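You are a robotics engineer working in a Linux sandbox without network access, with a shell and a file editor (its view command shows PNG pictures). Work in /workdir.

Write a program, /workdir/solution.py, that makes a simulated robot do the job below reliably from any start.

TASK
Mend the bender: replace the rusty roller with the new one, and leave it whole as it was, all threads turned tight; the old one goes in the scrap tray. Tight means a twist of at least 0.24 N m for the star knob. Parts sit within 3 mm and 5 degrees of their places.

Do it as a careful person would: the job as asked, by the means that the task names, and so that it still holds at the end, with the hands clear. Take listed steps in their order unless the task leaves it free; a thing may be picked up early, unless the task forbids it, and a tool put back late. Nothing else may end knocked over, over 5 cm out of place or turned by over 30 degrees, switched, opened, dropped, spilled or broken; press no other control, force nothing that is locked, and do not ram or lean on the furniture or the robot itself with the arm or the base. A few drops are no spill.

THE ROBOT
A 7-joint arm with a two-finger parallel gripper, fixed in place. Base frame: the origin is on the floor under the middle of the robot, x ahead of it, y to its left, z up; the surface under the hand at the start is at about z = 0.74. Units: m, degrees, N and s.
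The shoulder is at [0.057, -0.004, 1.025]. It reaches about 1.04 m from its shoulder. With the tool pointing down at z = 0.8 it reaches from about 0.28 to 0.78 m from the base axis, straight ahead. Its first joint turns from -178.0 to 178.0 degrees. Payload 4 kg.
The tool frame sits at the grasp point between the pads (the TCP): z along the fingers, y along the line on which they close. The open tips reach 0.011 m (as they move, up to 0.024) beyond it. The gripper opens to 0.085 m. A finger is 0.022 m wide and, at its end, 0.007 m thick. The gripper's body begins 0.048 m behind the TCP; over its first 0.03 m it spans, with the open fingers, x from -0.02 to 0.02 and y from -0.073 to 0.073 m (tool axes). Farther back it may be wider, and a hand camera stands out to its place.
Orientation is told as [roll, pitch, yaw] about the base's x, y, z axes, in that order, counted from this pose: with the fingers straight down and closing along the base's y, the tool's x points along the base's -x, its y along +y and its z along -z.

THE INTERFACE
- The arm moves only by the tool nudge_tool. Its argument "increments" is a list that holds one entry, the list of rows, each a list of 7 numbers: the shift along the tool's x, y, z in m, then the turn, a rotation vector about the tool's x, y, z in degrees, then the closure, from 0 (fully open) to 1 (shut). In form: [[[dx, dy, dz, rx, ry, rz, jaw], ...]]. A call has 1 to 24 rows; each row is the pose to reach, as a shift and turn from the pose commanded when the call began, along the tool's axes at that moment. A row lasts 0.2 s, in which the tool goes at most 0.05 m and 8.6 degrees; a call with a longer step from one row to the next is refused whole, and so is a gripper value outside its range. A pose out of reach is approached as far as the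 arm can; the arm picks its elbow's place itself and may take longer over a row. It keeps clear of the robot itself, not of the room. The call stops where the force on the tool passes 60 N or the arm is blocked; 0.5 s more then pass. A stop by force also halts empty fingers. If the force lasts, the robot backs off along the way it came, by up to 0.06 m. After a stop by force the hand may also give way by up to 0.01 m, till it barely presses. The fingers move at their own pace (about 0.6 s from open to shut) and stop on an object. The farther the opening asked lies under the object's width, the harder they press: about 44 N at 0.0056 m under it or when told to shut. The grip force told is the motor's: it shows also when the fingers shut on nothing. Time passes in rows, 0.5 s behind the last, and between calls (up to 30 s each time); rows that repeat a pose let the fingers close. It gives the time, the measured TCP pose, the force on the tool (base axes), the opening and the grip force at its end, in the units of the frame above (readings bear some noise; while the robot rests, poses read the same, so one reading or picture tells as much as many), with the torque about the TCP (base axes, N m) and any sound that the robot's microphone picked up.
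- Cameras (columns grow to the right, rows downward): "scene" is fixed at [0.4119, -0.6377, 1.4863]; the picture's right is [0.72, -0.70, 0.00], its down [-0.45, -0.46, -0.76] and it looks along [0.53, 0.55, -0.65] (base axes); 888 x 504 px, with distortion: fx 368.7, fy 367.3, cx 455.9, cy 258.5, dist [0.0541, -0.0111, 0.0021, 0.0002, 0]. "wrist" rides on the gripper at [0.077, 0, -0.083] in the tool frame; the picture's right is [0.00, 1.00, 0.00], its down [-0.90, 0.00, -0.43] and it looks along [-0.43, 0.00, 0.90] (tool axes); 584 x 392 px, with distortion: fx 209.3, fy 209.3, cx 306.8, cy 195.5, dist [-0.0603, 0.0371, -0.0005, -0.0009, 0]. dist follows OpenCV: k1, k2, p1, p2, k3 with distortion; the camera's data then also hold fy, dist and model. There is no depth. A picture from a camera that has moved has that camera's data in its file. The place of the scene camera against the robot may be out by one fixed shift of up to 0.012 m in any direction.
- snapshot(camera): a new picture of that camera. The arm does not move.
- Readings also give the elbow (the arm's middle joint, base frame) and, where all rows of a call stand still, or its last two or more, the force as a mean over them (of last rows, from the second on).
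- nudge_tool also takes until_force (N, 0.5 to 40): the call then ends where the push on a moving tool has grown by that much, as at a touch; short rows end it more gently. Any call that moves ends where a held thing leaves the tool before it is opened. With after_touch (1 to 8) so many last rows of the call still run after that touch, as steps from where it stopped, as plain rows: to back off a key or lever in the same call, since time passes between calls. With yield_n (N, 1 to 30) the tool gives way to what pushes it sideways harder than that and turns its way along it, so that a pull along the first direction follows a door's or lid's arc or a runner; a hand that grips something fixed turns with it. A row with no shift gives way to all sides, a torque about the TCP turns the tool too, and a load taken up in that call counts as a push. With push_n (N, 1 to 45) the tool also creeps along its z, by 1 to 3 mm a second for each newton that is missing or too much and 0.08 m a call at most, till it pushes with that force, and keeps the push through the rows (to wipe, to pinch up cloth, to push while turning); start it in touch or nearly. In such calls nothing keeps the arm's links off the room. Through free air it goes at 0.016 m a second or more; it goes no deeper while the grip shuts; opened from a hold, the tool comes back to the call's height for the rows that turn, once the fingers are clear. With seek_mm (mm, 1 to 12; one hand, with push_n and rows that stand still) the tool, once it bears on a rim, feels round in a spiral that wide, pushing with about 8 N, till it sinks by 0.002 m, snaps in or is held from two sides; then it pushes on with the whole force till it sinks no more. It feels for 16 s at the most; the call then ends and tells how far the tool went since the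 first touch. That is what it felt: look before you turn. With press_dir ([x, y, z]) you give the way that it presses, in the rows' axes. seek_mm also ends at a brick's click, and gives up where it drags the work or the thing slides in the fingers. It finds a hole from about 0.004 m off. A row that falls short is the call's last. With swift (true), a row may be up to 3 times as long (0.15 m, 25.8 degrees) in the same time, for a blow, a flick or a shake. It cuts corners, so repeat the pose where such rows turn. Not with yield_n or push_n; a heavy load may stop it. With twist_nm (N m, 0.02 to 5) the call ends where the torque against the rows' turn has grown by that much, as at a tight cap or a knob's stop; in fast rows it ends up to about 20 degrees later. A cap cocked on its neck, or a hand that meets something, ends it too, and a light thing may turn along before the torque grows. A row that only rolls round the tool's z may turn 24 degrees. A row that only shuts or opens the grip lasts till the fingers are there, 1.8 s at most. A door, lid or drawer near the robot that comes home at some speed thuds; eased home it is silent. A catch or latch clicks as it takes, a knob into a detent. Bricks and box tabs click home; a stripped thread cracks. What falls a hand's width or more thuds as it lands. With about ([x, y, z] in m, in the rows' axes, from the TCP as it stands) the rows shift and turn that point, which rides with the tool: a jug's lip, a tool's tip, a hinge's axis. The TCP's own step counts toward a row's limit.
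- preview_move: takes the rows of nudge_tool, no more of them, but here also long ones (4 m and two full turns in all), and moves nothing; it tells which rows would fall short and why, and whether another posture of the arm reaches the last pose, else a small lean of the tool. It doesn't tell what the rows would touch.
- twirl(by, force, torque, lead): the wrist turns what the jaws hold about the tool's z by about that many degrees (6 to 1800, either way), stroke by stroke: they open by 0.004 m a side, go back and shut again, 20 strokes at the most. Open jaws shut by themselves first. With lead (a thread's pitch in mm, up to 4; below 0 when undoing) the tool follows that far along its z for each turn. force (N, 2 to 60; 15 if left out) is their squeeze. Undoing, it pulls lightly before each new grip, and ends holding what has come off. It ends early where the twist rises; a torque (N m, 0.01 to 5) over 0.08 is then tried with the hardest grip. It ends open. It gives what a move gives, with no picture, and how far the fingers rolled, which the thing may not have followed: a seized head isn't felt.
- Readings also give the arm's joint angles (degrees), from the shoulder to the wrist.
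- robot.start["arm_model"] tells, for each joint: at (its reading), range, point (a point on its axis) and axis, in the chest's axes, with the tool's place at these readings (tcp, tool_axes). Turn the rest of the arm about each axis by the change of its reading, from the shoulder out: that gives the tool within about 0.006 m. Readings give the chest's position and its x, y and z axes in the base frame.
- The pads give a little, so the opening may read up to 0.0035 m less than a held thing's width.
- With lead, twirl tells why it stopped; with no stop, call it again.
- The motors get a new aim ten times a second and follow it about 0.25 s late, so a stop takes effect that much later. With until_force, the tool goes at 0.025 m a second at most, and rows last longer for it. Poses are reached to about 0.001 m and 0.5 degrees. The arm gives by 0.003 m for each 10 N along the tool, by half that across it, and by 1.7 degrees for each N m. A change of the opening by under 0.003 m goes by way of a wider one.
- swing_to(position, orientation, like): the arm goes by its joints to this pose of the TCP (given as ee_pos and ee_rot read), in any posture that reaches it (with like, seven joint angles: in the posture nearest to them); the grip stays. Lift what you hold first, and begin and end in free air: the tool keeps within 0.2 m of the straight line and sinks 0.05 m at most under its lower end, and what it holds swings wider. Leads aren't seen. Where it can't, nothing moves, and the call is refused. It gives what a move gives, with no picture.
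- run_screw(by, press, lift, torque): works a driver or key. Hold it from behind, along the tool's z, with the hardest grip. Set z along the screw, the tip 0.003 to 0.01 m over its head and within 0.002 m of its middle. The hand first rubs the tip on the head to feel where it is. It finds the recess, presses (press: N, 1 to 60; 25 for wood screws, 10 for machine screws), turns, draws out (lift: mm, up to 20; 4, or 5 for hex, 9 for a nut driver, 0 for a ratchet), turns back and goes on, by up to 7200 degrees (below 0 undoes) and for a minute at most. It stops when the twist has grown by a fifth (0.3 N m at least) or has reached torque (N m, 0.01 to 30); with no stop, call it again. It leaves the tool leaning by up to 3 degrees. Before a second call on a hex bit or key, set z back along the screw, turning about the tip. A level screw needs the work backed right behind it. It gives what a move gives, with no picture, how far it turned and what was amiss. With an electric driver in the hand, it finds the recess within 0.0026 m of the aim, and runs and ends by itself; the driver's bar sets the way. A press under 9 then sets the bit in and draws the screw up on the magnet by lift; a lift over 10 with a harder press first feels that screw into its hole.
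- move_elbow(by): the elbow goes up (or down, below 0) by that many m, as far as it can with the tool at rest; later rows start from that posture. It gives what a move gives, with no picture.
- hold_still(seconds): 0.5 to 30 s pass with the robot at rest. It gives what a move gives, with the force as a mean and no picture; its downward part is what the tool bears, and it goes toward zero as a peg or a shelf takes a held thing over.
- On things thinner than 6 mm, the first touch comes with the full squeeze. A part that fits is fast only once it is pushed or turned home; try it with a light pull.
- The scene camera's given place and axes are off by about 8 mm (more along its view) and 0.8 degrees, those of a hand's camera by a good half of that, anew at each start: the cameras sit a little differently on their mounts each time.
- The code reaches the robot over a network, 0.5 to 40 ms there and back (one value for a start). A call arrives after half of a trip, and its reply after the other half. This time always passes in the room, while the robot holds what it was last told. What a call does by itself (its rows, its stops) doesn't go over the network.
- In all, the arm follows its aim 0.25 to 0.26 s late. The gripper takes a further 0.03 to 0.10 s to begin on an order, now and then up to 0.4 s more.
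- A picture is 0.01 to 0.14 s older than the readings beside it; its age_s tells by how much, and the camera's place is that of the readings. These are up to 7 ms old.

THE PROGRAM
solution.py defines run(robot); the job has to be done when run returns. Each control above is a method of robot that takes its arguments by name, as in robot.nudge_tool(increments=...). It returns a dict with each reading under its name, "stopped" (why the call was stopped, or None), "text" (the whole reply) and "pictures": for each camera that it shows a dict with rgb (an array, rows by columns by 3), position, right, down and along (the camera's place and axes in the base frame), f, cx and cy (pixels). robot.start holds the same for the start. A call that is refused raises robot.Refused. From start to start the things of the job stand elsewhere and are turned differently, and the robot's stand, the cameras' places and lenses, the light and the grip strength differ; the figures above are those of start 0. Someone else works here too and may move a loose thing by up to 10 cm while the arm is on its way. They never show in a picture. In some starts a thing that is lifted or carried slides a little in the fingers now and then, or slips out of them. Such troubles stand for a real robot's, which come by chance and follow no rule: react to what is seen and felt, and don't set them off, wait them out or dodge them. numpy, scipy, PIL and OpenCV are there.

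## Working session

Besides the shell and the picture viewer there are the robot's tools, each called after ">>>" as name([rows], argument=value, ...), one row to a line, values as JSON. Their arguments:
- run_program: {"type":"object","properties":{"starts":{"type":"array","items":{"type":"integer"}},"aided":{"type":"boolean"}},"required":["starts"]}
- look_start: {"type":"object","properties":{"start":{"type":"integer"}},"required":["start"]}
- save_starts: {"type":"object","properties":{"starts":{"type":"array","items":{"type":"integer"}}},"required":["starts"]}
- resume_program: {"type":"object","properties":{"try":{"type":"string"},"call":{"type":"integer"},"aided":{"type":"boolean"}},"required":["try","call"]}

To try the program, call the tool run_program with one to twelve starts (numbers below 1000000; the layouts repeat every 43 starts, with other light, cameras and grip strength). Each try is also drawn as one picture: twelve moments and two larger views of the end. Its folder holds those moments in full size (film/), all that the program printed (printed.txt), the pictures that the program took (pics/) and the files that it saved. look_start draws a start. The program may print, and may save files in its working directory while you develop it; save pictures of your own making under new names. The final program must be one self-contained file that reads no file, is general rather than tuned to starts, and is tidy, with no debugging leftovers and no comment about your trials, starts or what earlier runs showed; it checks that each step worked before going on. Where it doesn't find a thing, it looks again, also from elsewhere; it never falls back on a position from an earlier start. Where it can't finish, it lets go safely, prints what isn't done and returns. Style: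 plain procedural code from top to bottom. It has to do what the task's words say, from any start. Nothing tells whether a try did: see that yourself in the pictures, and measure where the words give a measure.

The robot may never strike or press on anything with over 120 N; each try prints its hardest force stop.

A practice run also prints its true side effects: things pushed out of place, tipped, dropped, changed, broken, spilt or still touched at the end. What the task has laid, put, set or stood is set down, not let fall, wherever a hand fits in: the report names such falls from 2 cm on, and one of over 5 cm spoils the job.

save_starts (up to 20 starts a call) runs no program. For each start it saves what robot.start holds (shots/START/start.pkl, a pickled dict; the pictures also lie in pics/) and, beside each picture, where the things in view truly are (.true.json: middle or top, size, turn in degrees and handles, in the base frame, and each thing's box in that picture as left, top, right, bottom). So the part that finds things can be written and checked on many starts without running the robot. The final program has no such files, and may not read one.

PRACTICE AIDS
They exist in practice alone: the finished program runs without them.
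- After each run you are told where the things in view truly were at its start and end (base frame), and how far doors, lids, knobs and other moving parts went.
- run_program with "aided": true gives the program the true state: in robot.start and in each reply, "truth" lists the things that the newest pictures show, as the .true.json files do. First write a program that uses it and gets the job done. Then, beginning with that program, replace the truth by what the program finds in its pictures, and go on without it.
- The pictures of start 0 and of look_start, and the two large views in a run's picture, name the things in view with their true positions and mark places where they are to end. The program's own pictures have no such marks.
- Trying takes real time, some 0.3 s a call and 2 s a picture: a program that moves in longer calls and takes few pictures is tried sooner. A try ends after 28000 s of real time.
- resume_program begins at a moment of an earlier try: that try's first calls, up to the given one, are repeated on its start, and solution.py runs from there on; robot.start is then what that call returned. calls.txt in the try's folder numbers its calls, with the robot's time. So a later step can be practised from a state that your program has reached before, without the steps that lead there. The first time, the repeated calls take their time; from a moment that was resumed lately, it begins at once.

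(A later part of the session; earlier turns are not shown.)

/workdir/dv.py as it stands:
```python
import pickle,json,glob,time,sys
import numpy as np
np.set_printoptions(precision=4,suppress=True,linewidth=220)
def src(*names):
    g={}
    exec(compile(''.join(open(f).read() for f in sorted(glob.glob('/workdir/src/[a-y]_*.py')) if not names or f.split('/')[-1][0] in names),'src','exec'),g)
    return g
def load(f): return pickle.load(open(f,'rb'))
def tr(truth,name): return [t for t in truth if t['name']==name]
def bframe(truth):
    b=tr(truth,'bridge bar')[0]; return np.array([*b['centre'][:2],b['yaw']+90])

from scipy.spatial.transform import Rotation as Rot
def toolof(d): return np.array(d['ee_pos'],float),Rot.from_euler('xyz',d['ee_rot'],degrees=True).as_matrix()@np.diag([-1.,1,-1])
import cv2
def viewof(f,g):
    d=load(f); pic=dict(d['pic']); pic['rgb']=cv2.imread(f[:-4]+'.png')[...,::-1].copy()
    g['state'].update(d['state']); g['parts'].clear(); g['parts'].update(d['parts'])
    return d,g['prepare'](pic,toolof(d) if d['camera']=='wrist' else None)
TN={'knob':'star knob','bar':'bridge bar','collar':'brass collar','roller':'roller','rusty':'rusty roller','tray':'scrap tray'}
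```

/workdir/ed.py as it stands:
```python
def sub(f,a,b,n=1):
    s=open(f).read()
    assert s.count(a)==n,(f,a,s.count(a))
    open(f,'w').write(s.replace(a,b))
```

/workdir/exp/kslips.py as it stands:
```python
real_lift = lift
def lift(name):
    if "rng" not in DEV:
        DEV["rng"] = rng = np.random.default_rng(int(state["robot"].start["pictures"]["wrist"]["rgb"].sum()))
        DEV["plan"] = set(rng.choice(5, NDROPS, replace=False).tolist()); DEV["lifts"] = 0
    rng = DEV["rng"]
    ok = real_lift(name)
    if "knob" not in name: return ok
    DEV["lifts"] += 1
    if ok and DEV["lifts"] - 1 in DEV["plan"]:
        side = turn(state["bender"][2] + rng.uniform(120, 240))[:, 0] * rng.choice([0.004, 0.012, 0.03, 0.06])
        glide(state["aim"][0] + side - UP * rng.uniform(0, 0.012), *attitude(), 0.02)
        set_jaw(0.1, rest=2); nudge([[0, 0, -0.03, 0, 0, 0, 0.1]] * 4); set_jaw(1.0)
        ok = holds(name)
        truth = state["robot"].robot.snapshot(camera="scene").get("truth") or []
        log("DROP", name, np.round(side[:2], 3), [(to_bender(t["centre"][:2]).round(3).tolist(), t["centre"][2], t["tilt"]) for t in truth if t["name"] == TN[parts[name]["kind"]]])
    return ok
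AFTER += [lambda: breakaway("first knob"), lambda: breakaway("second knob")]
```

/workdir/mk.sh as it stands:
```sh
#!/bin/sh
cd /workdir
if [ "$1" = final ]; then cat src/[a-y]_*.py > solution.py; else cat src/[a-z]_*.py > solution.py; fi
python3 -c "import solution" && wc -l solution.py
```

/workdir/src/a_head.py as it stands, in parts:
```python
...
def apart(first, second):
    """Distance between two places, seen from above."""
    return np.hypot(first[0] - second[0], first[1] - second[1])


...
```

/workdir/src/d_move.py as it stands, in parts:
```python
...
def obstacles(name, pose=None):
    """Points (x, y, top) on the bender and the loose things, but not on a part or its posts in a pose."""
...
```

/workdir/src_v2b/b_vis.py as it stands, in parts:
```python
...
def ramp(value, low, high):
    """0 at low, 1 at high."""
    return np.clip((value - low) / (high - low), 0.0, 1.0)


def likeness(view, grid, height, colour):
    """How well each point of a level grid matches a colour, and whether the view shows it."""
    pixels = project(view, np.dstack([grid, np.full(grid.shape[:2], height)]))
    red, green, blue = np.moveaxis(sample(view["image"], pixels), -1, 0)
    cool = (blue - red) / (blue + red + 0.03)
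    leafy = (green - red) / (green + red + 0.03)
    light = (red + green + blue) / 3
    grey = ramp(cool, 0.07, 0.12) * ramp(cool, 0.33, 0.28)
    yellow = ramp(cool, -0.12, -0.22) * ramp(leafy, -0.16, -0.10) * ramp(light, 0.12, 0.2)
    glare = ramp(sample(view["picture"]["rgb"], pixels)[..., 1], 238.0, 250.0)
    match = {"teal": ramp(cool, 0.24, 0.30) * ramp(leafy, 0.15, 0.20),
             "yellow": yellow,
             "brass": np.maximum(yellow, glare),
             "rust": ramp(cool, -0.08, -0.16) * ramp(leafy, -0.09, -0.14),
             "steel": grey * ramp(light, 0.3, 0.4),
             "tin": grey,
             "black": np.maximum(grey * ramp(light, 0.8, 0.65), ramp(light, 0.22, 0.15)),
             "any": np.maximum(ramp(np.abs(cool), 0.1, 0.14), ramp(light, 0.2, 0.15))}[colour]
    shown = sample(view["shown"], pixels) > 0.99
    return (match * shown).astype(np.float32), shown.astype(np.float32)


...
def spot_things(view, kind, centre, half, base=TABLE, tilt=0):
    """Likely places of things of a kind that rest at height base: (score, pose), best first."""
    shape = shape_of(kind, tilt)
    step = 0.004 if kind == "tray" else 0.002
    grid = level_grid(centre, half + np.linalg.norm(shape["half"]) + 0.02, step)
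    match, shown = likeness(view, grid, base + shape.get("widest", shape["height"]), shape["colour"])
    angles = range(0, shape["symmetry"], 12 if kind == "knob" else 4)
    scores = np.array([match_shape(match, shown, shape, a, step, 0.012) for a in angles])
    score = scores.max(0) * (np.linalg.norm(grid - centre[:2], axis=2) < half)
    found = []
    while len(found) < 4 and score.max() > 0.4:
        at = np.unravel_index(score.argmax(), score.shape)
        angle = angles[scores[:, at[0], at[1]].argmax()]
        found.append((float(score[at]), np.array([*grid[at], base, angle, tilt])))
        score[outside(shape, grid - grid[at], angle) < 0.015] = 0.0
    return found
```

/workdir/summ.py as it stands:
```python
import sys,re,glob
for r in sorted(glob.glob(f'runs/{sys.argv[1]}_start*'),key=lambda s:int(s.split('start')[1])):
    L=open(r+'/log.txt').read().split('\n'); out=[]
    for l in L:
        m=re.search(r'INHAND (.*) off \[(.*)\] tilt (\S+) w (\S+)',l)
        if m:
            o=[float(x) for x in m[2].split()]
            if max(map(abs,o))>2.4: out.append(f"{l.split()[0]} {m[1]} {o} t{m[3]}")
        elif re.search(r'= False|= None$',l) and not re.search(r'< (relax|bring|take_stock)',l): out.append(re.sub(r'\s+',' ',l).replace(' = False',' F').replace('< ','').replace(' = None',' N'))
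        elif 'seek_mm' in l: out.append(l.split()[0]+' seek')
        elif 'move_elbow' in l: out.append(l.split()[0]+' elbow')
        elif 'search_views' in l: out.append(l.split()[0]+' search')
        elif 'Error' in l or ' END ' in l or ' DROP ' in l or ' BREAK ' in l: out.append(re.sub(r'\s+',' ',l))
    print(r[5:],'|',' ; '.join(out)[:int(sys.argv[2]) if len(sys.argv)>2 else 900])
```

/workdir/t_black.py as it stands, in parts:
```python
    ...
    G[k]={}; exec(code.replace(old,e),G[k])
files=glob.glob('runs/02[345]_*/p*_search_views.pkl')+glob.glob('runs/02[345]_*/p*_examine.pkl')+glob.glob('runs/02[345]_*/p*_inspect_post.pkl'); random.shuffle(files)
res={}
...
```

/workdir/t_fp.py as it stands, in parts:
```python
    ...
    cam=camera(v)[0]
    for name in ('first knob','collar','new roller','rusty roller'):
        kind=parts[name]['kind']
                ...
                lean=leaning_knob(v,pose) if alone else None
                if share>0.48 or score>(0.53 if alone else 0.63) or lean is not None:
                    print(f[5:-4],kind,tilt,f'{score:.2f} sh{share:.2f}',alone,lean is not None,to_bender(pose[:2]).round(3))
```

```bash
cd /workdir && python3 - <<'E'
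s=open('t_black.py').read()
a=s.index(" 'd32'"); b=s.index("G={}")
s=s[:a]+""" 'A':'np.maximum(grey * ramp(light, 0.8, 0.65), ramp(light, 0.36, 0.28) * ramp(cool, 0.33, 0.28))',
 'B':'np.maximum(grey * ramp(light, 0.8, 0.65), ramp(light, 0.36, 0.28) * ramp(cool, 0.33, 0.28) * ramp(cool, -0.12, -0.06))',
 'C':'np.maximum(grey * ramp(light, 0.8, 0.65), ramp(light, 0.42, 0.3) * ramp(cool, 0.33, 0.28) * ramp(cool, -0.12, -0.06))'}
"""+s[b:]
open('t_black.py','w').write(s)
E
python3 t_black.py
```

```text
['old', 'A', 'B', 'C']
('bench', 'tip', 'exam') 25 min [0.42 0.66 0.63 0.68] med [0.64 0.77 0.73 0.76]
('bench', 'tip', 'insp') 11 min [0.52 0.65 0.58 0.62] med [0.57 0.67 0.64 0.64]
('bench', 'tip', 'sear') 25 min [0.35 0.45 0.45 0.48] med [0.44 0.66 0.59 0.63]
('bench', 'up', 'exam') 25 min [0.64 0.65 0.65 0.64] med [0.77 0.85 0.85 0.84]
('bench', 'up', 'sear') 6 min [0.57 0.61 0.6  0.57] med [0.62 0.68 0.68 0.66]
('post', 'up', 'insp') 25 min [0.56 0.46 0.59 0.59] med [0.72 0.71 0.77 0.77]
('post', 'up', 'sear') 12 min [0.51 0.49 0.52 0.53] med [0.62 0.67 0.69 0.7 ]
```

```bash
cd /workdir && python3 - <<'E'
from ed import sub
sub('src/b_vis.py','''    grey = ramp(cool, 0.07, 0.12) * ramp(cool, 0.33, 0.28)
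''','''    grey = ramp(cool, 0.07, 0.12) * ramp(cool, 0.33, 0.28)
    dark = ramp(cool, -0.12, -0.06) * ramp(cool, 0.33, 0.28) * ramp(light, 0.42, 0.3)
''')
sub('src/b_vis.py','np.maximum(grey * ramp(light, 0.8, 0.65), ramp(light, 0.22, 0.15))','np.maximum(grey * ramp(light, 0.8, 0.65), dark)')
sub('src/b_vis.py','while len(found) < 4 and','while len(found) < 8 and')
s=open('t_fp.py').read()
s=s.replace("for name in ('first knob','collar','new roller','rusty roller')","for name in ('first knob',)").replace("02[34]_","02[345]_")
s=s.replace("                alone=","                score-=0.15*(apart(obstacles(name).T,pose).min()<0.012)\n                alone=").replace("if share>0.48 or score>(0.53 if alone else 0.63) or lean is not None","if share>0.48 or score>0.55 or (lean is not None and score>0.45)").replace("::4","::2")
open('t_fp.py','w').write(s)
E
for i in 0 1; do OMP_NUM_THREADS=1 python3 t_fp.py $i > /tmp/fp$i.txt 2>&1 & done; wait; cat /tmp/fp[01].txt | sort -k2,2 -k4,4r | head -30
```

```text
025_start144/p059_examine knob 90 0.64 sh0.00 True False [-0.033 -0.395]
024_start130/p066_scrapped knob 90 0.63 sh0.00 False False [ 0.029 -0.396]
024_start145/p026_scrapped knob 90 0.63 sh0.00 False False [ 0.022 -0.395]
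025_start144/p059_examine knob 90 0.63 sh0.00 False False [ 0.021 -0.395]
025_start144/p090_scrapped knob 90 0.63 sh0.00 False False [-0.01  -0.393]
025_start149/p057_scrapped knob 90 0.63 sh0.00 False False [-0.012 -0.393]
025_start149/p057_scrapped knob 90 0.63 sh0.00 True False [ 0.05  -0.395]
025_start152/p043_scrapped knob 90 0.63 sh0.00 False False [-0.013 -0.395]
023_start143/p036_scrapped knob 90 0.62 sh0.00 True False [-0.022 -0.394]
024_start130/p066_scrapped knob 90 0.62 sh0.00 False False [-0.009 -0.394]
024_start144/p025_examine knob 90 0.62 sh0.00 False False [ 0.094 -0.027]
024_start144/p027_examine knob 90 0.62 sh0.00 False False [ 0.092 -0.027]
024_start145/p026_scrapped knob 90 0.62 sh0.00 False False [-0.012 -0.393]
024_start145/p055_scrapped knob 90 0.62 sh0.00 False False [-0.01  -0.392]
024_start144/p023_examine knob 90 0.61 sh0.00 False False [ 0.092 -0.027]
024_start144/p028_examine knob 90 0.61 sh0.00 False False [ 0.095 -0.028]
024_start145/p055_scrapped knob 90 0.61 sh0.00 False False [ 0.022 -0.394]
025_start144/p042_examine knob 90 0.61 sh0.00 False False [ 0.097 -0.028]
024_start130/p045_scrapped knob 90 0.60 sh0.00 False False [-0.01  -0.393]
024_start145/p026_scrapped knob 90 0.60 sh0.00 True False [ 0.05  -0.393]
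024_start145/p055_scrapped knob 90 0.60 sh0.00 True False [ 0.05  -0.394]
025_start144/p024_inspect_post knob 0 0.60 sh0.24 True False [0.009 0.176]
025_start149/p057_scrapped knob 90 0.60 sh0.00 False False [ 0.016 -0.393]
025_start144/p051_examine knob 90 0.59 sh0.00 True False [ 0.237 -0.23 ]
023_start142/p043_examine knob 90 0.58 sh0.00 True False [-0.152  0.031]
024_start144/p020_examine knob 90 0.58 sh0.00 False False [ 0.096 -0.027]
024_start144/p022_examine knob 90 0.58 sh0.00 False False [ 0.096 -0.028]
023_start144/p030_examine knob 90 0.57 sh0.00 True False [ 0.231 -0.232]
023_start152/p057_examine knob 90 0.57 sh0.00 False False [-0.035 -0.329]
024_start144/p021_examine knob 90 0.57 sh0.00 False False [ 0.095 -0.028]
```

```bash
cd /workdir && sed -e 's/if "knob" not in name: return ok/if "knob" in name: return ok/' -e 's/rng.choice(5, NDROPS/rng.choice(8, NDROPS/' -e 's/rng.uniform(120, 240)/rng.uniform(70, 290)/' -e '/^AFTER/d' exp/kslips.py > exp/oslips.py && ./mk.sh && (echo "NDROPS = 3"; cat exp/oslips.py) >> solution.py
```

```text
1314 solution.py
```

>>> run_program(starts=[150,153,154,155,156,157,158,159], aided=true)

```text
start 150: the program ran to its end; ended at 679 s after 369 calls; force stops 0; side effects: none; picture: runs/026_start150/film.png
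truly, at the start (base frame, m): roller middle [0.638, 0.033, 0.776], turned -90.0 degrees; brass collar middle [0.638, 0.033, 0.799], turned -90.0 degrees; roller middle [0.691, 0.159, 0.756], turned -163.0 degrees; brass collar middle [0.638, -0.083, 0.799], turned -90.0 degrees; bridge bar middle [0.638, -0.025, 0.811], turned -90.0 degrees; star knob middle [0.638, 0.033, 0.827], turned -90.0 degrees; star knob middle [0.638, -0.083, 0.827], turned -90.0 degrees; rusty roller middle [0.638, -0.083, 0.776], turned -90.0 degrees; scrap tray top [0.648, -0.355, 0.744], turned -90.0 degrees; bender crank middle [0.719, 0.004, 0.823], turned to 0.0 degrees (shut 0.0, open 360.0); scrap tray middle [0.648, -0.355, 0.757], turned -90.0 degrees; bender leaflet middle [0.869, -0.247, 0.873], turned -95.0 degrees
truly, at the end (base frame, m): roller middle [0.638, 0.033, 0.776], turned -90.0 degrees; brass collar middle [0.638, 0.033, 0.799], turned -90.0 degrees; roller middle [0.638, -0.083, 0.776], turned -161.0 degrees; brass collar middle [0.638, -0.083, 0.799], turned -91.0 degrees; bridge bar middle [0.546, 0.012, 0.744], turned -89.0 degrees; star knob middle [0.518, 0.123, 0.752], turned 105.0 degrees; star knob middle [0.521, -0.175, 0.752], turned 107.0 degrees; rusty roller middle [0.649, -0.356, 0.76], turned -91.0 degrees; scrap tray top [0.648, -0.355, 0.744], turned -90.0 degrees; bender crank middle [0.719, 0.004, 0.823], turned to 0.0 degrees (shut 0.0, open 360.0); scrap tray middle [0.648, -0.355, 0.757], turned -90.0 degrees
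truly, parts that move: bender crank turns from 0 (shut) to 360 (open) degrees: 0 at the start, 0 to 0 on the way, 0 at the end
Stopped: the bar was not found.
Not done: put on the bar; screw on the first knob; screw on the second knob

start 153: the program ran to its end; ended at 1027 s after 595 calls; force stops 0; side effects: none; picture: runs/026_start153/film.png
truly, at the start (base frame, m): roller middle [0.638, 0.183, 0.776], turned -90.0 degrees; brass collar middle [0.638, 0.183, 0.799], turned -90.0 degrees; roller middle [0.515, 0.159, 0.756], turned -40.0 degrees; brass collar middle [0.638, 0.067, 0.799], turned -90.0 degrees; bridge bar middle [0.638, 0.125, 0.811], turned -90.0 degrees; star knob middle [0.638, 0.183, 0.827], turned -90.0 degrees; star knob middle [0.638, 0.067, 0.827], turned -90.0 degrees; rusty roller middle [0.638, 0.067, 0.776], turned -90.0 degrees; scrap tray top [0.648, -0.205, 0.744], turned -90.0 degrees; bender crank middle [0.719, 0.154, 0.823], turned to 0.0 degrees (shut 0.0, open 360.0); scrap tray middle [0.648, -0.205, 0.757], turned -90.0 degrees
truly, at the end (base frame, m): roller middle [0.638, 0.183, 0.776], turned -90.0 degrees; brass collar middle [0.638, 0.183, 0.799], turned -90.0 degrees; roller middle [0.638, 0.067, 0.776], turned -36.0 degrees; brass collar middle [0.638, 0.067, 0.799], turned -90.0 degrees; bridge bar middle [0.638, 0.125, 0.811], turned -90.0 degrees; star knob middle [0.638, 0.183, 0.827], turned -163.0 degrees; star knob middle [0.638, 0.067, 0.827], turned 97.0 degrees; rusty roller middle [0.65, -0.201, 0.76], turned 84.0 degrees; scrap tray top [0.648, -0.205, 0.744], turned -90.0 degrees; bender crank middle [0.719, 0.154, 0.823], turned to 0.0 degrees (shut 0.0, open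 360.0); scrap tray middle [0.648, -0.205, 0.757], turned -90.0 degrees
truly, parts that move: bender crank turns from 0 (shut) to 360 (open) degrees: 0 at the start, 0 to 0 on the way, 0 at the end
The bender is mended, and the rusty roller is in the scrap tray.

start 154: the program ran to its end; ended at 972 s after 554 calls; force stops 0; side effects: none; picture: runs/026_start154/film.png
truly, at the start (base frame, m): roller middle [0.638, 0.083, 0.776], turned -90.0 degrees; brass collar middle [0.638, 0.083, 0.799], turned -90.0 degrees; roller middle [0.549, 0.115, 0.756], turned -111.0 degrees; brass collar middle [0.638, -0.033, 0.799], turned -90.0 degrees; bridge bar middle [0.638, 0.025, 0.811], turned -90.0 degrees; star knob middle [0.638, 0.083, 0.827], turned -90.0 degrees; star knob middle [0.638, -0.033, 0.827], turned -90.0 degrees; rusty roller middle [0.638, -0.033, 0.776], turned -90.0 degrees; scrap tray top [0.648, -0.305, 0.744], turned -90.0 degrees; scrap tray middle [0.648, -0.305, 0.757], turned -90.0 degrees
truly, at the end (base frame, m): roller middle [0.638, 0.083, 0.776], turned -90.0 degrees; brass collar middle [0.638, 0.083, 0.799], turned -90.0 degrees; roller middle [0.638, -0.033, 0.776], turned -162.0 degrees; brass collar middle [0.638, -0.033, 0.799], turned -90.0 degrees; bridge bar middle [0.639, 0.024, 0.811], turned -90.0 degrees; star knob middle [0.638, 0.083, 0.827], turned -155.0 degrees; star knob middle [0.638, -0.033, 0.827], turned -156.0 degrees; rusty roller middle [0.646, -0.308, 0.76], turned -90.0 degrees; scrap tray top [0.648, -0.305, 0.744], turned -90.0 degrees; bender crank middle [0.719, 0.054, 0.823], turned to 0.0 degrees (shut 0.0, open 360.0); scrap tray middle [0.648, -0.305, 0.757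], turned -90.0 degrees
truly, parts that move: bender crank turns from 0 (shut) to 360 (open) degrees: 0 at the start, 0 to 0 on the way, 0 at the end
The bender is mended, and the rusty roller is in the scrap tray.

start 155: the program ran to its end; ended at 960 s after 542 calls; force stops 0; side effects: none; picture: runs/026_start155/film.png
truly, at the start (base frame, m): roller middle [0.638, -0.017, 0.776], turned -90.0 degrees; brass collar middle [0.638, -0.017, 0.799], turned -90.0 degrees; roller middle [0.552, 0.084, 0.756], turned -110.0 degrees; brass collar middle [0.638, -0.133, 0.799], turned -90.0 degrees; bridge bar middle [0.638, -0.075, 0.811], turned -90.0 degrees; star knob middle [0.638, -0.017, 0.827], turned -90.0 degrees; star knob middle [0.638, -0.133, 0.827], turned -90.0 degrees; rusty roller middle [0.638, -0.133, 0.776], turned -90.0 degrees; scrap tray top [0.648, -0.405, 0.744], turned -90.0 degrees; bender crank middle [0.719, -0.046, 0.823], turned to 0.0 degrees (shut 0.0, open 360.0)
truly, at the end (base frame, m): roller middle [0.638, -0.017, 0.776], turned -90.0 degrees; brass collar middle [0.638, -0.017, 0.799], turned -90.0 degrees; roller middle [0.638, -0.133, 0.776], turned -111.0 degrees; brass collar middle [0.638, -0.133, 0.799], turned -85.0 degrees; bridge bar middle [0.638, -0.076, 0.811], turned -90.0 degrees; star knob middle [0.638, -0.017, 0.827], turned -125.0 degrees; star knob middle [0.638, -0.133, 0.827], turned -134.0 degrees; rusty roller middle [0.65, -0.402, 0.76], turned -88.0 degrees; scrap tray top [0.648, -0.405, 0.744], turned -90.0 degrees; bender crank middle [0.719, -0.046, 0.823], turned to 0.0 degrees (shut 0.0, open 360.0); scrap tray middle [0.648, -0.405, 0.757], turned -90.0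 degrees
truly, parts that move: bender crank turns from 0 (shut) to 360 (open) degrees: 0 at the start, 0 to 0 on the way, 0 at the end
The bender is mended, and the rusty roller is in the scrap tray.

start 156: the program ran to its end; ended at 1103 s after 611 calls; force stops 0; side effects: ring roller crank was changed; picture: runs/026_start156/film.png
truly, at the start (base frame, m): roller middle [0.638, 0.033, 0.776], turned -90.0 degrees; brass collar middle [0.638, 0.033, 0.799], turned -90.0 degrees; roller middle [0.545, 0.125, 0.756], turned -114.0 degrees; brass collar middle [0.638, -0.083, 0.799], turned -90.0 degrees; bridge bar middle [0.638, -0.025, 0.811], turned -90.0 degrees; star knob middle [0.638, 0.033, 0.827], turned -90.0 degrees; star knob middle [0.638, -0.083, 0.827], turned -90.0 degrees; rusty roller middle [0.638, -0.083, 0.776], turned -90.0 degrees; scrap tray top [0.648, -0.355, 0.744], turned -90.0 degrees; bender crank middle [0.719, 0.004, 0.823], turned to 0.0 degrees (shut 0.0, open 360.0)
truly, at the end (base frame, m): roller middle [0.638, 0.033, 0.776], turned -89.0 degrees; brass collar middle [0.638, 0.033, 0.799], turned -88.0 degrees; roller middle [0.638, -0.083, 0.776], turned -114.0 degrees; brass collar middle [0.638, -0.083, 0.799], turned -122.0 degrees; bridge bar middle [0.638, -0.025, 0.811], turned 90.0 degrees; star knob middle [0.638, 0.033, 0.827], turned -118.0 degrees; star knob middle [0.638, -0.083, 0.827], turned -130.0 degrees; rusty roller middle [0.648, -0.355, 0.76], turned -90.0 degrees; scrap tray top [0.648, -0.355, 0.744], turned -90.0 degrees; bender crank middle [0.728, -0.005, 0.823], turned to -21.2 degrees (shut 0.0, open 360.0); scrap tray middle [0.648, -0.355, 0.757], turned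 -90.0 degrees
truly, parts that move: bender crank turns from 0 (shut) to 360 (open) degrees: 0 at the start, -21.2 to 0 on the way, -21.2 at the end
The bender is mended, and the rusty roller is in the scrap tray.

start 157: the program ran to its end; ended at 999 s after 557 calls; force stops 0; side effects: none; picture: runs/026_start157/film.png
truly, at the start (base frame, m): roller middle [0.688, -0.017, 0.776], turned -90.0 degrees; brass collar middle [0.688, -0.017, 0.799], turned -90.0 degrees; roller middle [0.716, 0.119, 0.756], turned 66.0 degrees; brass collar middle [0.688, -0.133, 0.799], turned -90.0 degrees; bridge bar middle [0.688, -0.075, 0.811], turned -90.0 degrees; star knob middle [0.688, -0.017, 0.827], turned -90.0 degrees; star knob middle [0.688, -0.133, 0.827], turned -90.0 degrees; rusty roller middle [0.688, -0.133, 0.776], turned -90.0 degrees; scrap tray top [0.698, -0.405, 0.744], turned -90.0 degrees; bender crank middle [0.769, -0.046, 0.823], turned to 0.0 degrees (shut 0.0, open 360.0)
truly, at the end (base frame, m): roller middle [0.688, -0.017, 0.776], turned -90.0 degrees; brass collar middle [0.688, -0.017, 0.799], turned -90.0 degrees; roller middle [0.688, -0.133, 0.776], turned 66.0 degrees; brass collar middle [0.688, -0.133, 0.799], turned -92.0 degrees; bridge bar middle [0.688, -0.076, 0.811], turned -90.0 degrees; star knob middle [0.688, -0.017, 0.827], turned -119.0 degrees; star knob middle [0.688, -0.133, 0.827], turned -155.0 degrees; rusty roller middle [0.7, -0.403, 0.76], turned -84.0 degrees; scrap tray top [0.698, -0.405, 0.744], turned -90.0 degrees; bender crank middle [0.769, -0.046, 0.823], turned to 0.0 degrees (shut 0.0, open 360.0); scrap tray middle [0.698, -0.405, 0.757], turned -90.0 degrees
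truly, parts that move: bender crank turns from 0 (shut) to 360 (open) degrees: 0 at the start, 0 to 0 on the way, 0 at the end
The bender is mended, and the rusty roller is in the scrap tray.

start 158: the program ran to its end; ended at 708 s after 415 calls; force stops 0; side effects: none; picture: runs/026_start158/film.png
truly, at the start (base frame, m): roller middle [0.638, 0.183, 0.776], turned -90.0 degrees; brass collar middle [0.638, 0.183, 0.799], turned -90.0 degrees; roller middle [0.409, 0.225, 0.756], turned 142.0 degrees; brass collar middle [0.638, 0.067, 0.799], turned -90.0 degrees; bridge bar middle [0.638, 0.125, 0.811], turned -90.0 degrees; star knob middle [0.638, 0.183, 0.827], turned -90.0 degrees; star knob middle [0.638, 0.067, 0.827], turned -90.0 degrees; rusty roller middle [0.638, 0.067, 0.776], turned -90.0 degrees; scrap tray top [0.648, -0.205, 0.744], turned -90.0 degrees; bender crank middle [0.719, 0.154, 0.823], turned to 0.0 degrees (shut 0.0, open 360.0); scrap tray middle [0.648, -0.205, 0.757], turned -90.0 degrees
truly, at the end (base frame, m): roller middle [0.638, 0.183, 0.776], turned -89.0 degrees; brass collar middle [0.638, 0.183, 0.799], turned -89.0 degrees; roller middle [0.409, 0.225, 0.756], turned 142.0 degrees; brass collar middle [0.428, 0.065, 0.747], turned -90.0 degrees; bridge bar middle [0.508, 0.125, 0.744], turned -90.0 degrees; star knob middle [0.519, 0.274, 0.752], turned -103.0 degrees; star knob middle [0.519, -0.026, 0.752], turned -104.0 degrees; rusty roller middle [0.632, 0.129, 0.782], turned 97.0 degrees; scrap tray top [0.648, -0.205, 0.744], turned -90.0 degrees; bender crank middle [0.719, 0.154, 0.823], turned to 0.0 degrees (shut 0.0, open 360.0); scrap tray middle [0.648, -0.205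, 0.757], turned -90.0 degrees
truly, parts that move: bender crank turns from 0 (shut) to 360 (open) degrees: 0 at the start, 0 to 0 on the way, 0 at the end
Stopped: the rusty roller could not be brought to its place.
Not done: scrap the rusty roller; put on the new roller; put on the collar; put on the bar; screw on the first knob; screw on the second knob

start 159: the program ran to its end; ended at 1029 s after 582 calls; force stops 0; side effects: none; picture: runs/026_start159/film.png
truly, at the start (base frame, m): roller middle [0.688, 0.133, 0.776], turned -90.0 degrees; brass collar middle [0.688, 0.133, 0.799], turned -90.0 degrees; roller middle [0.509, 0.141, 0.756], turned -49.0 degrees; brass collar middle [0.688, 0.017, 0.799], turned -90.0 degrees; bridge bar middle [0.688, 0.075, 0.811], turned -90.0 degrees; star knob middle [0.688, 0.133, 0.827], turned -90.0 degrees; star knob middle [0.688, 0.017, 0.827], turned -90.0 degrees; rusty roller middle [0.688, 0.017, 0.776], turned -90.0 degrees; scrap tray top [0.698, -0.255, 0.744], turned -90.0 degrees; scrap tray middle [0.698, -0.255, 0.757], turned -90.0 degrees
truly, at the end (base frame, m): roller middle [0.688, 0.133, 0.776], turned -90.0 degrees; brass collar middle [0.688, 0.133, 0.799], turned -90.0 degrees; roller middle [0.688, 0.017, 0.776], turned -49.0 degrees; brass collar middle [0.688, 0.017, 0.799], turned -12.0 degrees; bridge bar middle [0.688, 0.075, 0.811], turned -90.0 degrees; star knob middle [0.688, 0.133, 0.827], turned -155.0 degrees; star knob middle [0.688, 0.017, 0.827], turned -117.0 degrees; rusty roller middle [0.699, -0.258, 0.76], turned 5.0 degrees; scrap tray top [0.698, -0.255, 0.744], turned -90.0 degrees; bender crank middle [0.769, 0.104, 0.823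], turned to 0.0 degrees (shut 0.0, open 360.0); scrap tray middle [0.698, -0.255, 0.757], turned -90.0 degrees
truly, parts that move: bender crank turns from 0 (shut) to 360 (open) degrees: 0 at the start, 0 to 0 on the way, 0 at the end
The bender is mended, and the rusty roller is in the scrap tray.
```

```bash
cd /workdir && python3 summ.py 026 700 | sed 's/take_hold [a-z ]* F ; //g'; echo; tac runs/026_start150/log.txt | awk '{print} /DROP/{exit}' | tac | grep -v '^[0-9]* *\.[0-9]* ' | cut -c1-170 | grep -v 'candidates.*= \[\]$' | head -24
```

```text
026_start150 | 477 DROP new roller [-0.01 -0.028] [([0.0, 0.058], 0.776, 0), ([0.042, 0.156], 0.756, 0)] ; 579 pick_loose bar F ; 579 588 search ; 600 search ; 608 search ; 617 search ; 628 search ; 639 search ; 653 search ; 667 search ; 679 END elbow 1.1101 fmax 12.9
026_start153 | 418 DROP rusty roller [ 0.002 -0.03 ] [([0.012, -0.104], 0.768, 0)] ; 424 inspect_post rusty roller F ; 444 DROP rusty roller [-0.003 0.003] [([0.008, -0.123], 0.766, 26)] ; 456 inspect_post rusty roller F ; 466 search ; 473 search ; 477 search ; 481 search ; 486 search ; 494 search ; 498 search ; 511 search ; 538 rusty roller [-1.4, 0.4, -9.1] t26 ; 581 DROP new roller [-0.012 -0.002] [([0.0, 0.058], 0.776, 0), ([-0.137, 0.027], 0.756, 0)] ; 1026 END elbow 1.1606 fmax 13.3
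026_start154 | 349 DROP bar [-0.029 0.007] [([-0.094, 0.002], 0.751, 173)] ; 366 inspect_post bar F ; 580 DROP bar [-0.06 0.002] [([-0.243, -0.003], 0.744, 180)] ; 604 DROP bar [-0.01 0.007] [([-0.271, 0.0], 0.744, 0)] ; 972 END elbow 1.1241 fmax 14.7
026_start155 | 343 DROP bar [-0.01 0.059] [([-0.169, 0.059], 0.744, 0)] ; 351 search ; 530 DROP collar [-0.005 -0.011] [([0.0, 0.058], 0.799, 0), ([-0.127, -0.072], 0.747, 0)] ; 554 DROP collar [-0.012 -0.002] [([0.0, 0.058], 0.799, 0), ([-0.138, -0.074], 0.747, 0)] ; 960 END elbow 1.1149 fmax 13.2
026_start156 | 343 DROP bar [0.019 0.057] [([0.055, 0.108], 0.757, 175)] ; 377 move F ; 377 travel F ; 378 lift bar F ; 411 move F ; 411 travel F ; 412 lift bar F ; 431 elbow ; 433 elbow ; 435 move F ; 435 travel F ; 435 pick_loose bar F ; 435 462 move F ; 462 travel F ; 463 lift bar F ; 502 DROP bar [ 0.012 -0.059] [([0.084, 0.121], 0.755, 172)] ; 547 bridge bar [-0.5, -0.3, -4.2] t167 ; 688 close_on collar F ; 688 pick_loose collar F ; 688 696 search ; 1103 END elbow 1.1577 fmax 38.1
026_start157 | 386 DROP collar [-0.038 -0.047] [([0.0, 0.058], 0.799, 0), ([-0.09, -0.181], 0.747, 0)] ; 393 search ; 426 DROP collar [0. 0.004] [([0.0, 0.058], 0.799, 0), ([-0.091, -0.182], 0.747, 0)] ; 576 DROP collar [ 0.001 -0.004] [([0.0, 0.058], 0.799, 0), ([-0.221, -0.057], 0.747, 0)] ; 999 END elbow 1.1419 fmax 12.3
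026_start158 | 340 DROP bar [-0.029 -0.007] [([-0.125, 0.005], 0.744, 0)] ; 354 inspect_post bar F ; 365 search ; 459 DROP rusty roller [-0.003 0.03 ] [([-0.004, 0.004], 0.782, 129)] ; 471 inspect_post rusty roller F ; 492 close_on rusty roller F ; 492 pick_loose rusty roller F ; 492 515 close_on rusty roller F ; 515 pick_loose rusty roller F ; 515 539 close_on rusty roller F ; 539 pick_loose rusty roller F ; 539 562 close_on rusty roller F ; 562 pick_loose rusty roller F ; 562 589 close_on rusty roller F ; 589 pick_loose rusty roller F ; 589 614 close_on rusty roller F ; 6
026_start159 | 384 DROP collar [-0.004 -0. ] [([0.0, 0.058], 0.799, 0), ([0.0, -0.058], 0.799, 0)] ; 439 DROP rusty roller [-0.06 -0.001] [([-0.178, -0.021], 0.756, 180)] ; 445 search ; 592 DROP collar [-0.06 0.005] [([0.0, 0.058], 0.799, 0), ([-0.183, -0.06], 0.747, 0)] ; 1029 END elbow 1.0729 fmax 12.9

477   DROP new roller [-0.01  -0.028] [([0.0, 0.058], 0.776, 0), ([0.042, 0.156], 0.756, 0)]
478   > take_hold new roller
478    > pick_loose new roller
478     > locate new roller
478      > examine new roller [0.6793, 0.1325, 0.74, -9.5677, 0.0]
482       PIC p021_examine 
482        < spot_things roller = [[0.9503,[0.6793, 0.1305, 0.74, 0.0, 0.0]]]
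482       < candidates new roller = [[0.9503,[0.6793, 0.1305, 0.74, 0.0, 0.0]]]
482        < spot_things roller = [[0.6323,[0.6793, 0.1305, 0.74, 156.0, 90.0]]]
482       < candidates new roller = [[0.6323,[0.6793, 0.1305, 0.74, 156.0, 90.0]]]
482       < fit_part roller = [[0.6796, 0.1309, 0.7336, -0.0962, 0.0],0.7969]
482      < examine new roller = [1,[0.6796, 0.1309, 0.7336, -0.0962, 0.0],view]
482     < locate new roller = view
482     < plan_grip new roller = [[0.6796, 0.1309, 0.7626],-89.95,[0.0, 0.0, 0.0]]
489     PIC p022_pick_loose 
489     < fit_part roller = [[0.6801, 0.131, 0.7414, 10.3028, 0.0],0.7812]
489     < plan_grip new roller = [[0.6801, 0.131, 0.769],-89.95,[0.0, 0.0, 0.0]]
495     < close_on new roller = True
495    < pick_loose new roller = True
495   < take_hold new roller = True
495   > lift new roller
498   < lift new roller = True
498   > mount new roller
498    > slide_on new roller
```

```bash
cd /workdir && awk '$1>=565 && $1<=600' runs/026_start150/log.txt | grep -v '^[0-9]* *\.[0-9]* ' | cut -c1-170 | head -30; awk '$1>=366 && $1<=378' runs/026_start156/log.txt | cut -c1-190 | grep -v 'spot_things\|candid' | tail -12; python3 - <<'E'
import cv2,glob,numpy as np
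fs=[sorted(glob.glob('runs/026_start150/p*_pick_loose.png'))[-1],sorted(glob.glob('runs/026_start150/p*_search*.png'))[0],sorted(glob.glob('runs/026_start150/p*_examine*.png'))[-1]]
fs+=[sorted(glob.glob('runs/026_start156/p*_examine.png'))[0],sorted(glob.glob('runs/026_start158/p*_examine.png'))[-1],sorted(glob.glob('runs/026_start153/p*_examine.png'))[1]]
ims=[cv2.imread(f)[:260] for f in fs]; print(fs)
cv2.imwrite('v/m1.png',np.vstack([np.hstack(ims[i:i+3]) for i in (0,3)]))
E
```

```text
567       PIC p029_examine 
567        < spot_things bar = [[0.9451,[0.5074, -0.0253, 0.74, 0.0, 0.0]]]
567       < candidates bar = [[0.9451,[0.5074, -0.0253, 0.74, 0.0, 0.0]]]
567       < fit_part bar = [[0.5074, -0.027, 0.7388, 0.1249, 0.0],0.8229]
567      < examine bar = [1,[0.5074, -0.027, 0.7388, 0.1249, 0.0],view]
567     < locate bar = view
567     < plan_grip bar = [[0.5075, -0.06, 0.7643],-89.88,[0.0, 0.0, 0.0]]
573     PIC p030_pick_loose 
573     < fit_part bar = [[0.5074, -0.0272, 0.7391, 0.1584, 0.0],0.8438]
573     < plan_grip bar = [[0.5075, -0.0602, 0.7655],-89.84,[0.0, 0.0, 0.0]]
579    < pick_loose bar = False
579   < take_hold bar = False
582   > take_hold bar
582    > pick_loose bar
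582     > locate bar
582      > examine bar [0.5074, -0.0272, 0.74, 0.1584, 0.0]
585       PIC p031_examine 
585        < spot_things bar = [[0.9264,[0.5454, 0.0128, 0.74, 0.0, 0.0]]]
585       < candidates bar = []
585      < examine bar = [0,None,view]
588      PIC p032_search_views 
588       < spot_things bar = [[0.9126,[0.5462, 0.0133, 0.74, 0.0, 0.0]],[0.4386,[0.5442, 0.1113, 0.74, 0.0, 0.0]]]
588      < candidates bar = [[0.9126,[0.5462, 0.0133, 0.74, 0.0, 0.0]]]
588      > examine bar [0.5462, 0.0133, 0.74, 0.0, 0.0]
596       PIC p033_examine 
596        < spot_things bar = [[0.9268,[0.5462, 0.0133, 0.74, 0.0, 0.0]]]
596       < candidates bar = []
596      < examine bar = [0,None,view]
600      PIC p034_search_views 
600       < spot_things bar = [[0.9202,[0.5463, 0.0139, 0.74, 0.0, 0.0]],[0.4449,[0.5443, 0.1119, 0.74, 0.0, 0.0]]]
370      .195 3  [0.6982, 0.1176, 0.8448] [0.0, 15.0, 80.3] F [-0.22, -0.23, 0.22] Tz 0.0 w 0.0428 j [-40, -131]  
373     .196 14 {'until_force': 4.0} [0.6977, 0.1166, 0.7791] [0.1, 15.0, 80.3] F [-0.3, 0.4, 0.7] Tz 0.0 w 0.0428 j [-40, -134]  
375      .197 1  [0.6977, 0.1167, 0.7794] [0.2, 14.9, 80.3] F [0.32, -0.07, 0.17] Tz -0.03 w 0.0302 j [-40, -134]  
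375     < close_on bar = True
375    < pick_loose bar = True
375   < take_hold bar = True
375   > lift bar
377      .198 8  [0.6991, 0.1159, 0.9353] [-1.0, 4.2, 80.1] F [-0.7, -1.0, 3.0] Tz -0.01 w 0.0 j [-46, -127] stopped in row 8: the held thing left the tool; the commanded pose is now the mea
377     < move = False
377    < travel = False
378    .199 2  [0.6981, 0.1169, 0.9322] [-0.7, 4.3, 80.3] F [-0.04, 0.06, 0.03] Tz 0.0 w 0.0 j [-46, -127]  
378   < lift bar = False
['runs/026_start150/p030_pick_loose.png', 'runs/026_start150/p032_search_views.png', 'runs/026_start150/p033_examine.png', 'runs/026_start156/p015_examine.png', 'runs/026_start158/p046_examine.png', 'runs/026_start153/p024_examine.png']
```

View /workdir/v/m1.png

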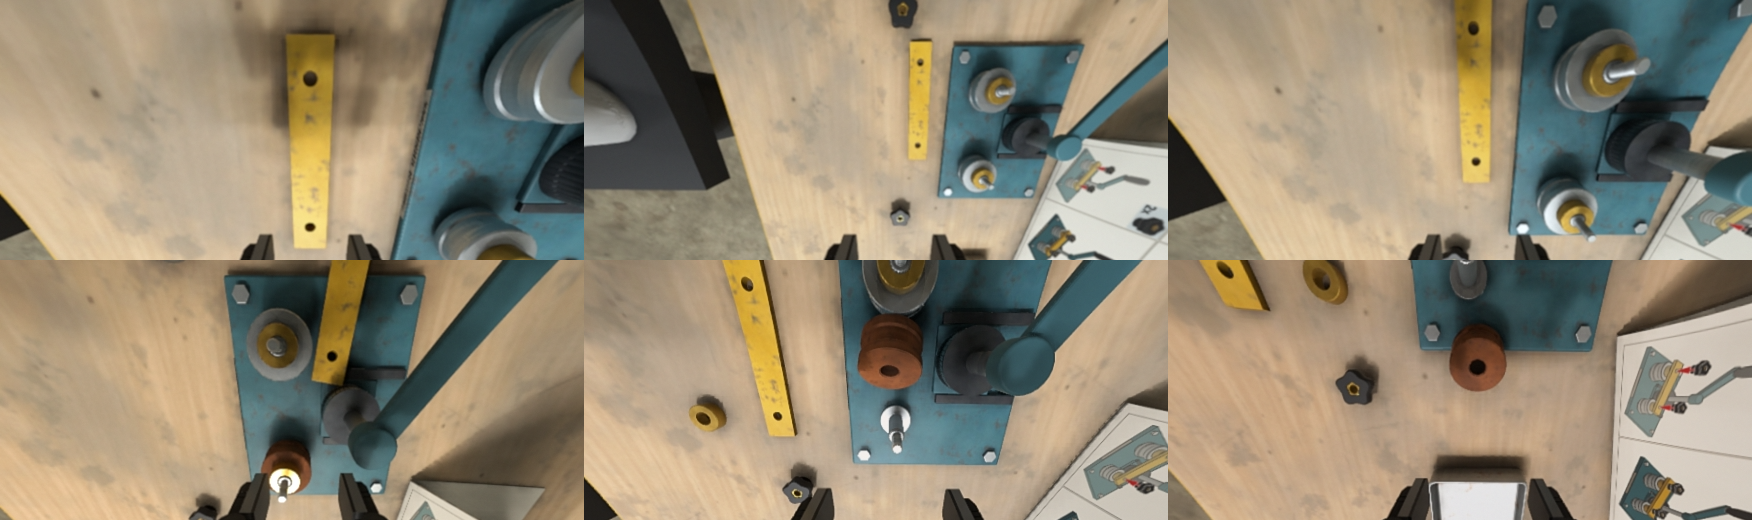

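```bash
cd /workdir && awk '$1>=471 && $1<=540' runs/026_start158/log.txt | cut -c1-190 | grep -B1 'close_on\|< examine\|fit_part' | grep -v '^--' | head -24; echo; awk '$1>=412 && $1<=436' runs/026_start156/log.txt | cut -c1-230 | grep '^[0-9]* *\.[0-9]* \|plan_grip\|< examine' | tail -12
```

```text
475       < candidates rusty roller = [[0.6681,[0.6328, 0.1219, 0.752, 80.0, 90.0]]]
475       < fit_part rusty = [[0.6342, 0.125, 0.7591, -0.007, 0.0],0.2656]
478       < candidates rusty roller = [[0.6907,[0.6348, 0.1219, 0.752, 84.0, 90.0]]]
478       < fit_part rusty = [[0.6342, 0.1273, 0.7523, -0.026, 0.0],0.3438]
478      < examine rusty roller = [0.832,[0.6348, 0.1299, 0.752, 0.0, 0.0],view]
486     PIC p031_pick_loose [('rusty roller', [0.634, 0.129, 0.782], 99.0, 129)]
486     < fit_part rusty = [[0.6347, 0.1273, 0.7511, -0.0785, 0.0],0.2031]
492      .274 1  [0.6332, 0.1273, 0.78] [0.0, 9.8, -119.8] F [0.02, -0.11, -0.06] Tz 0.01 w 0.059 j [-52, 17]  
492     < close_on rusty roller = False
501       < candidates rusty roller = [[0.6938,[0.6408, 0.1299, 0.752, 8.0, 90.0]]]
501       < fit_part rusty = [[0.6349, 0.1301, 0.7713, -0.0053, 0.0],0.375]
501      < examine rusty roller = [0.8419,[0.6348, 0.1299, 0.752, 0.0, 0.0],view]
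509     PIC p033_pick_loose [('rusty roller', [0.634, 0.129, 0.782], 99.0, 129)]
509     < fit_part rusty = [[0.6348, 0.1323, 0.76, -0.0246, 0.0],0.2031]
515      .291 1  [0.6333, 0.1281, 0.7804] [0.4, 9.9, -119.7] F [0.08, -0.19, -0.2] Tz -0.02 w 0.0592 j [-52, 17]  
515     < close_on rusty roller = False
525       < candidates rusty roller = [[0.6863,[0.6328, 0.1219, 0.752, 76.0, 90.0]]]
525       < fit_part rusty = [[0.6329, 0.1266, 0.7522, -0.0191, 0.0],0.2656]
525      < examine rusty roller = [0.8364,[0.6328, 0.1299, 0.752, 0.0, 0.0],view]
533     PIC p035_pick_loose [('rusty roller', [0.634, 0.129, 0.782], 99.0, 128)]
533     < fit_part rusty = [[0.6322, 0.1272, 0.746, -0.0527, 0.0],0.1562]
539      .308 1  [0.6322, 0.1287, 0.7805] [0.3, 4.9, -120.2] F [1.1, -0.97, -0.21] Tz 0.02 w 0.0589 j [-50, 16]  
539     < close_on rusty roller = False

422         .222 4  [0.7059, 0.0122, 0.9902] [-0.3, 0.0, -89.8] F [-0.02, 0.04, 0.23] Tz -0.01 w 0.0427 j [-70, 71]  
422       .223 1  [0.7059, 0.0122, 0.9902] [-0.3, 0.0, -89.8] F [0.09, 0.1, 0.36] Tz 0.02 w 0.0427 j [-70, 71]  
422      < examine bar = [1,[0.7092, 0.1044, 0.7507, 0.6345, 0.0],view]
422     < plan_grip bar = [[0.7095, 0.0765, 0.7781],-89.37,[-24.9985, -0.2769, -0.0]]
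425       .225 2  [0.71, 0.0775, 0.9896] [1.9, -0.1, -89.6] F [0.0, -0.4, -0.4] Tz 0.0 w 0.0427 j [-69, 65]  
427       .226 7  [0.711, 0.0765, 0.9013] [2.0, -25.4, -90.7] F [-3.77, -1.26, 14.41] Tz -0.05 w 0.0427 j [-55, 56]  
429       .227 4  [0.7123, 0.0758, 0.9011] [2.2, -25.0, -90.8] F [-4.06, -2.35, 28.08] Tz -0.1 w 0.044 j [-55, 56]  
431       .228 move_elbow {'by': 0.3} [0.7135, 0.0754, 0.9009] [2.2, -24.9, -90.8] F [-3.3, -3.2, 26.7] Tz -0.12 w 0.0431 j [-6, 68]  {'out of reach, approached as far as the arm can': 'row 1'}
432       .229 4  [0.7122, 0.0759, 0.9003] [1.8, -25.0, -90.0] F [-2.17, -3.65, 37.01] Tz -0.13 w 0.0439 j [-6, 68]  
433       .230 move_elbow {'by': 0.3} [0.7122, 0.076, 0.9003] [1.8, -25.0, -90.0] F [-1.6, -4.2, 37.8] Tz -0.17 w 0.0439 j [-6, 68]  {'out of reach, approached as far as the arm can': 'row 1'}
435       .231 4  [0.7133, 0.0771, 0.8988] [2.7, -25.0, -90.4] F [-1.69, -3.64, 47.5] Tz 0.04 w 0.0426 j [-5, 67] stopped in row 4: the arm was blocked (hand on something outside); the commanded pose is now the measured one {'stop
436   .232 1  [0.7128, 0.0758, 0.8995] [1.4, -24.7, -89.9] F [-0.18, -0.37, 0.37] Tz -0.03 w 0.0562 j [-6, 69]  {'stops so far': 1}
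```

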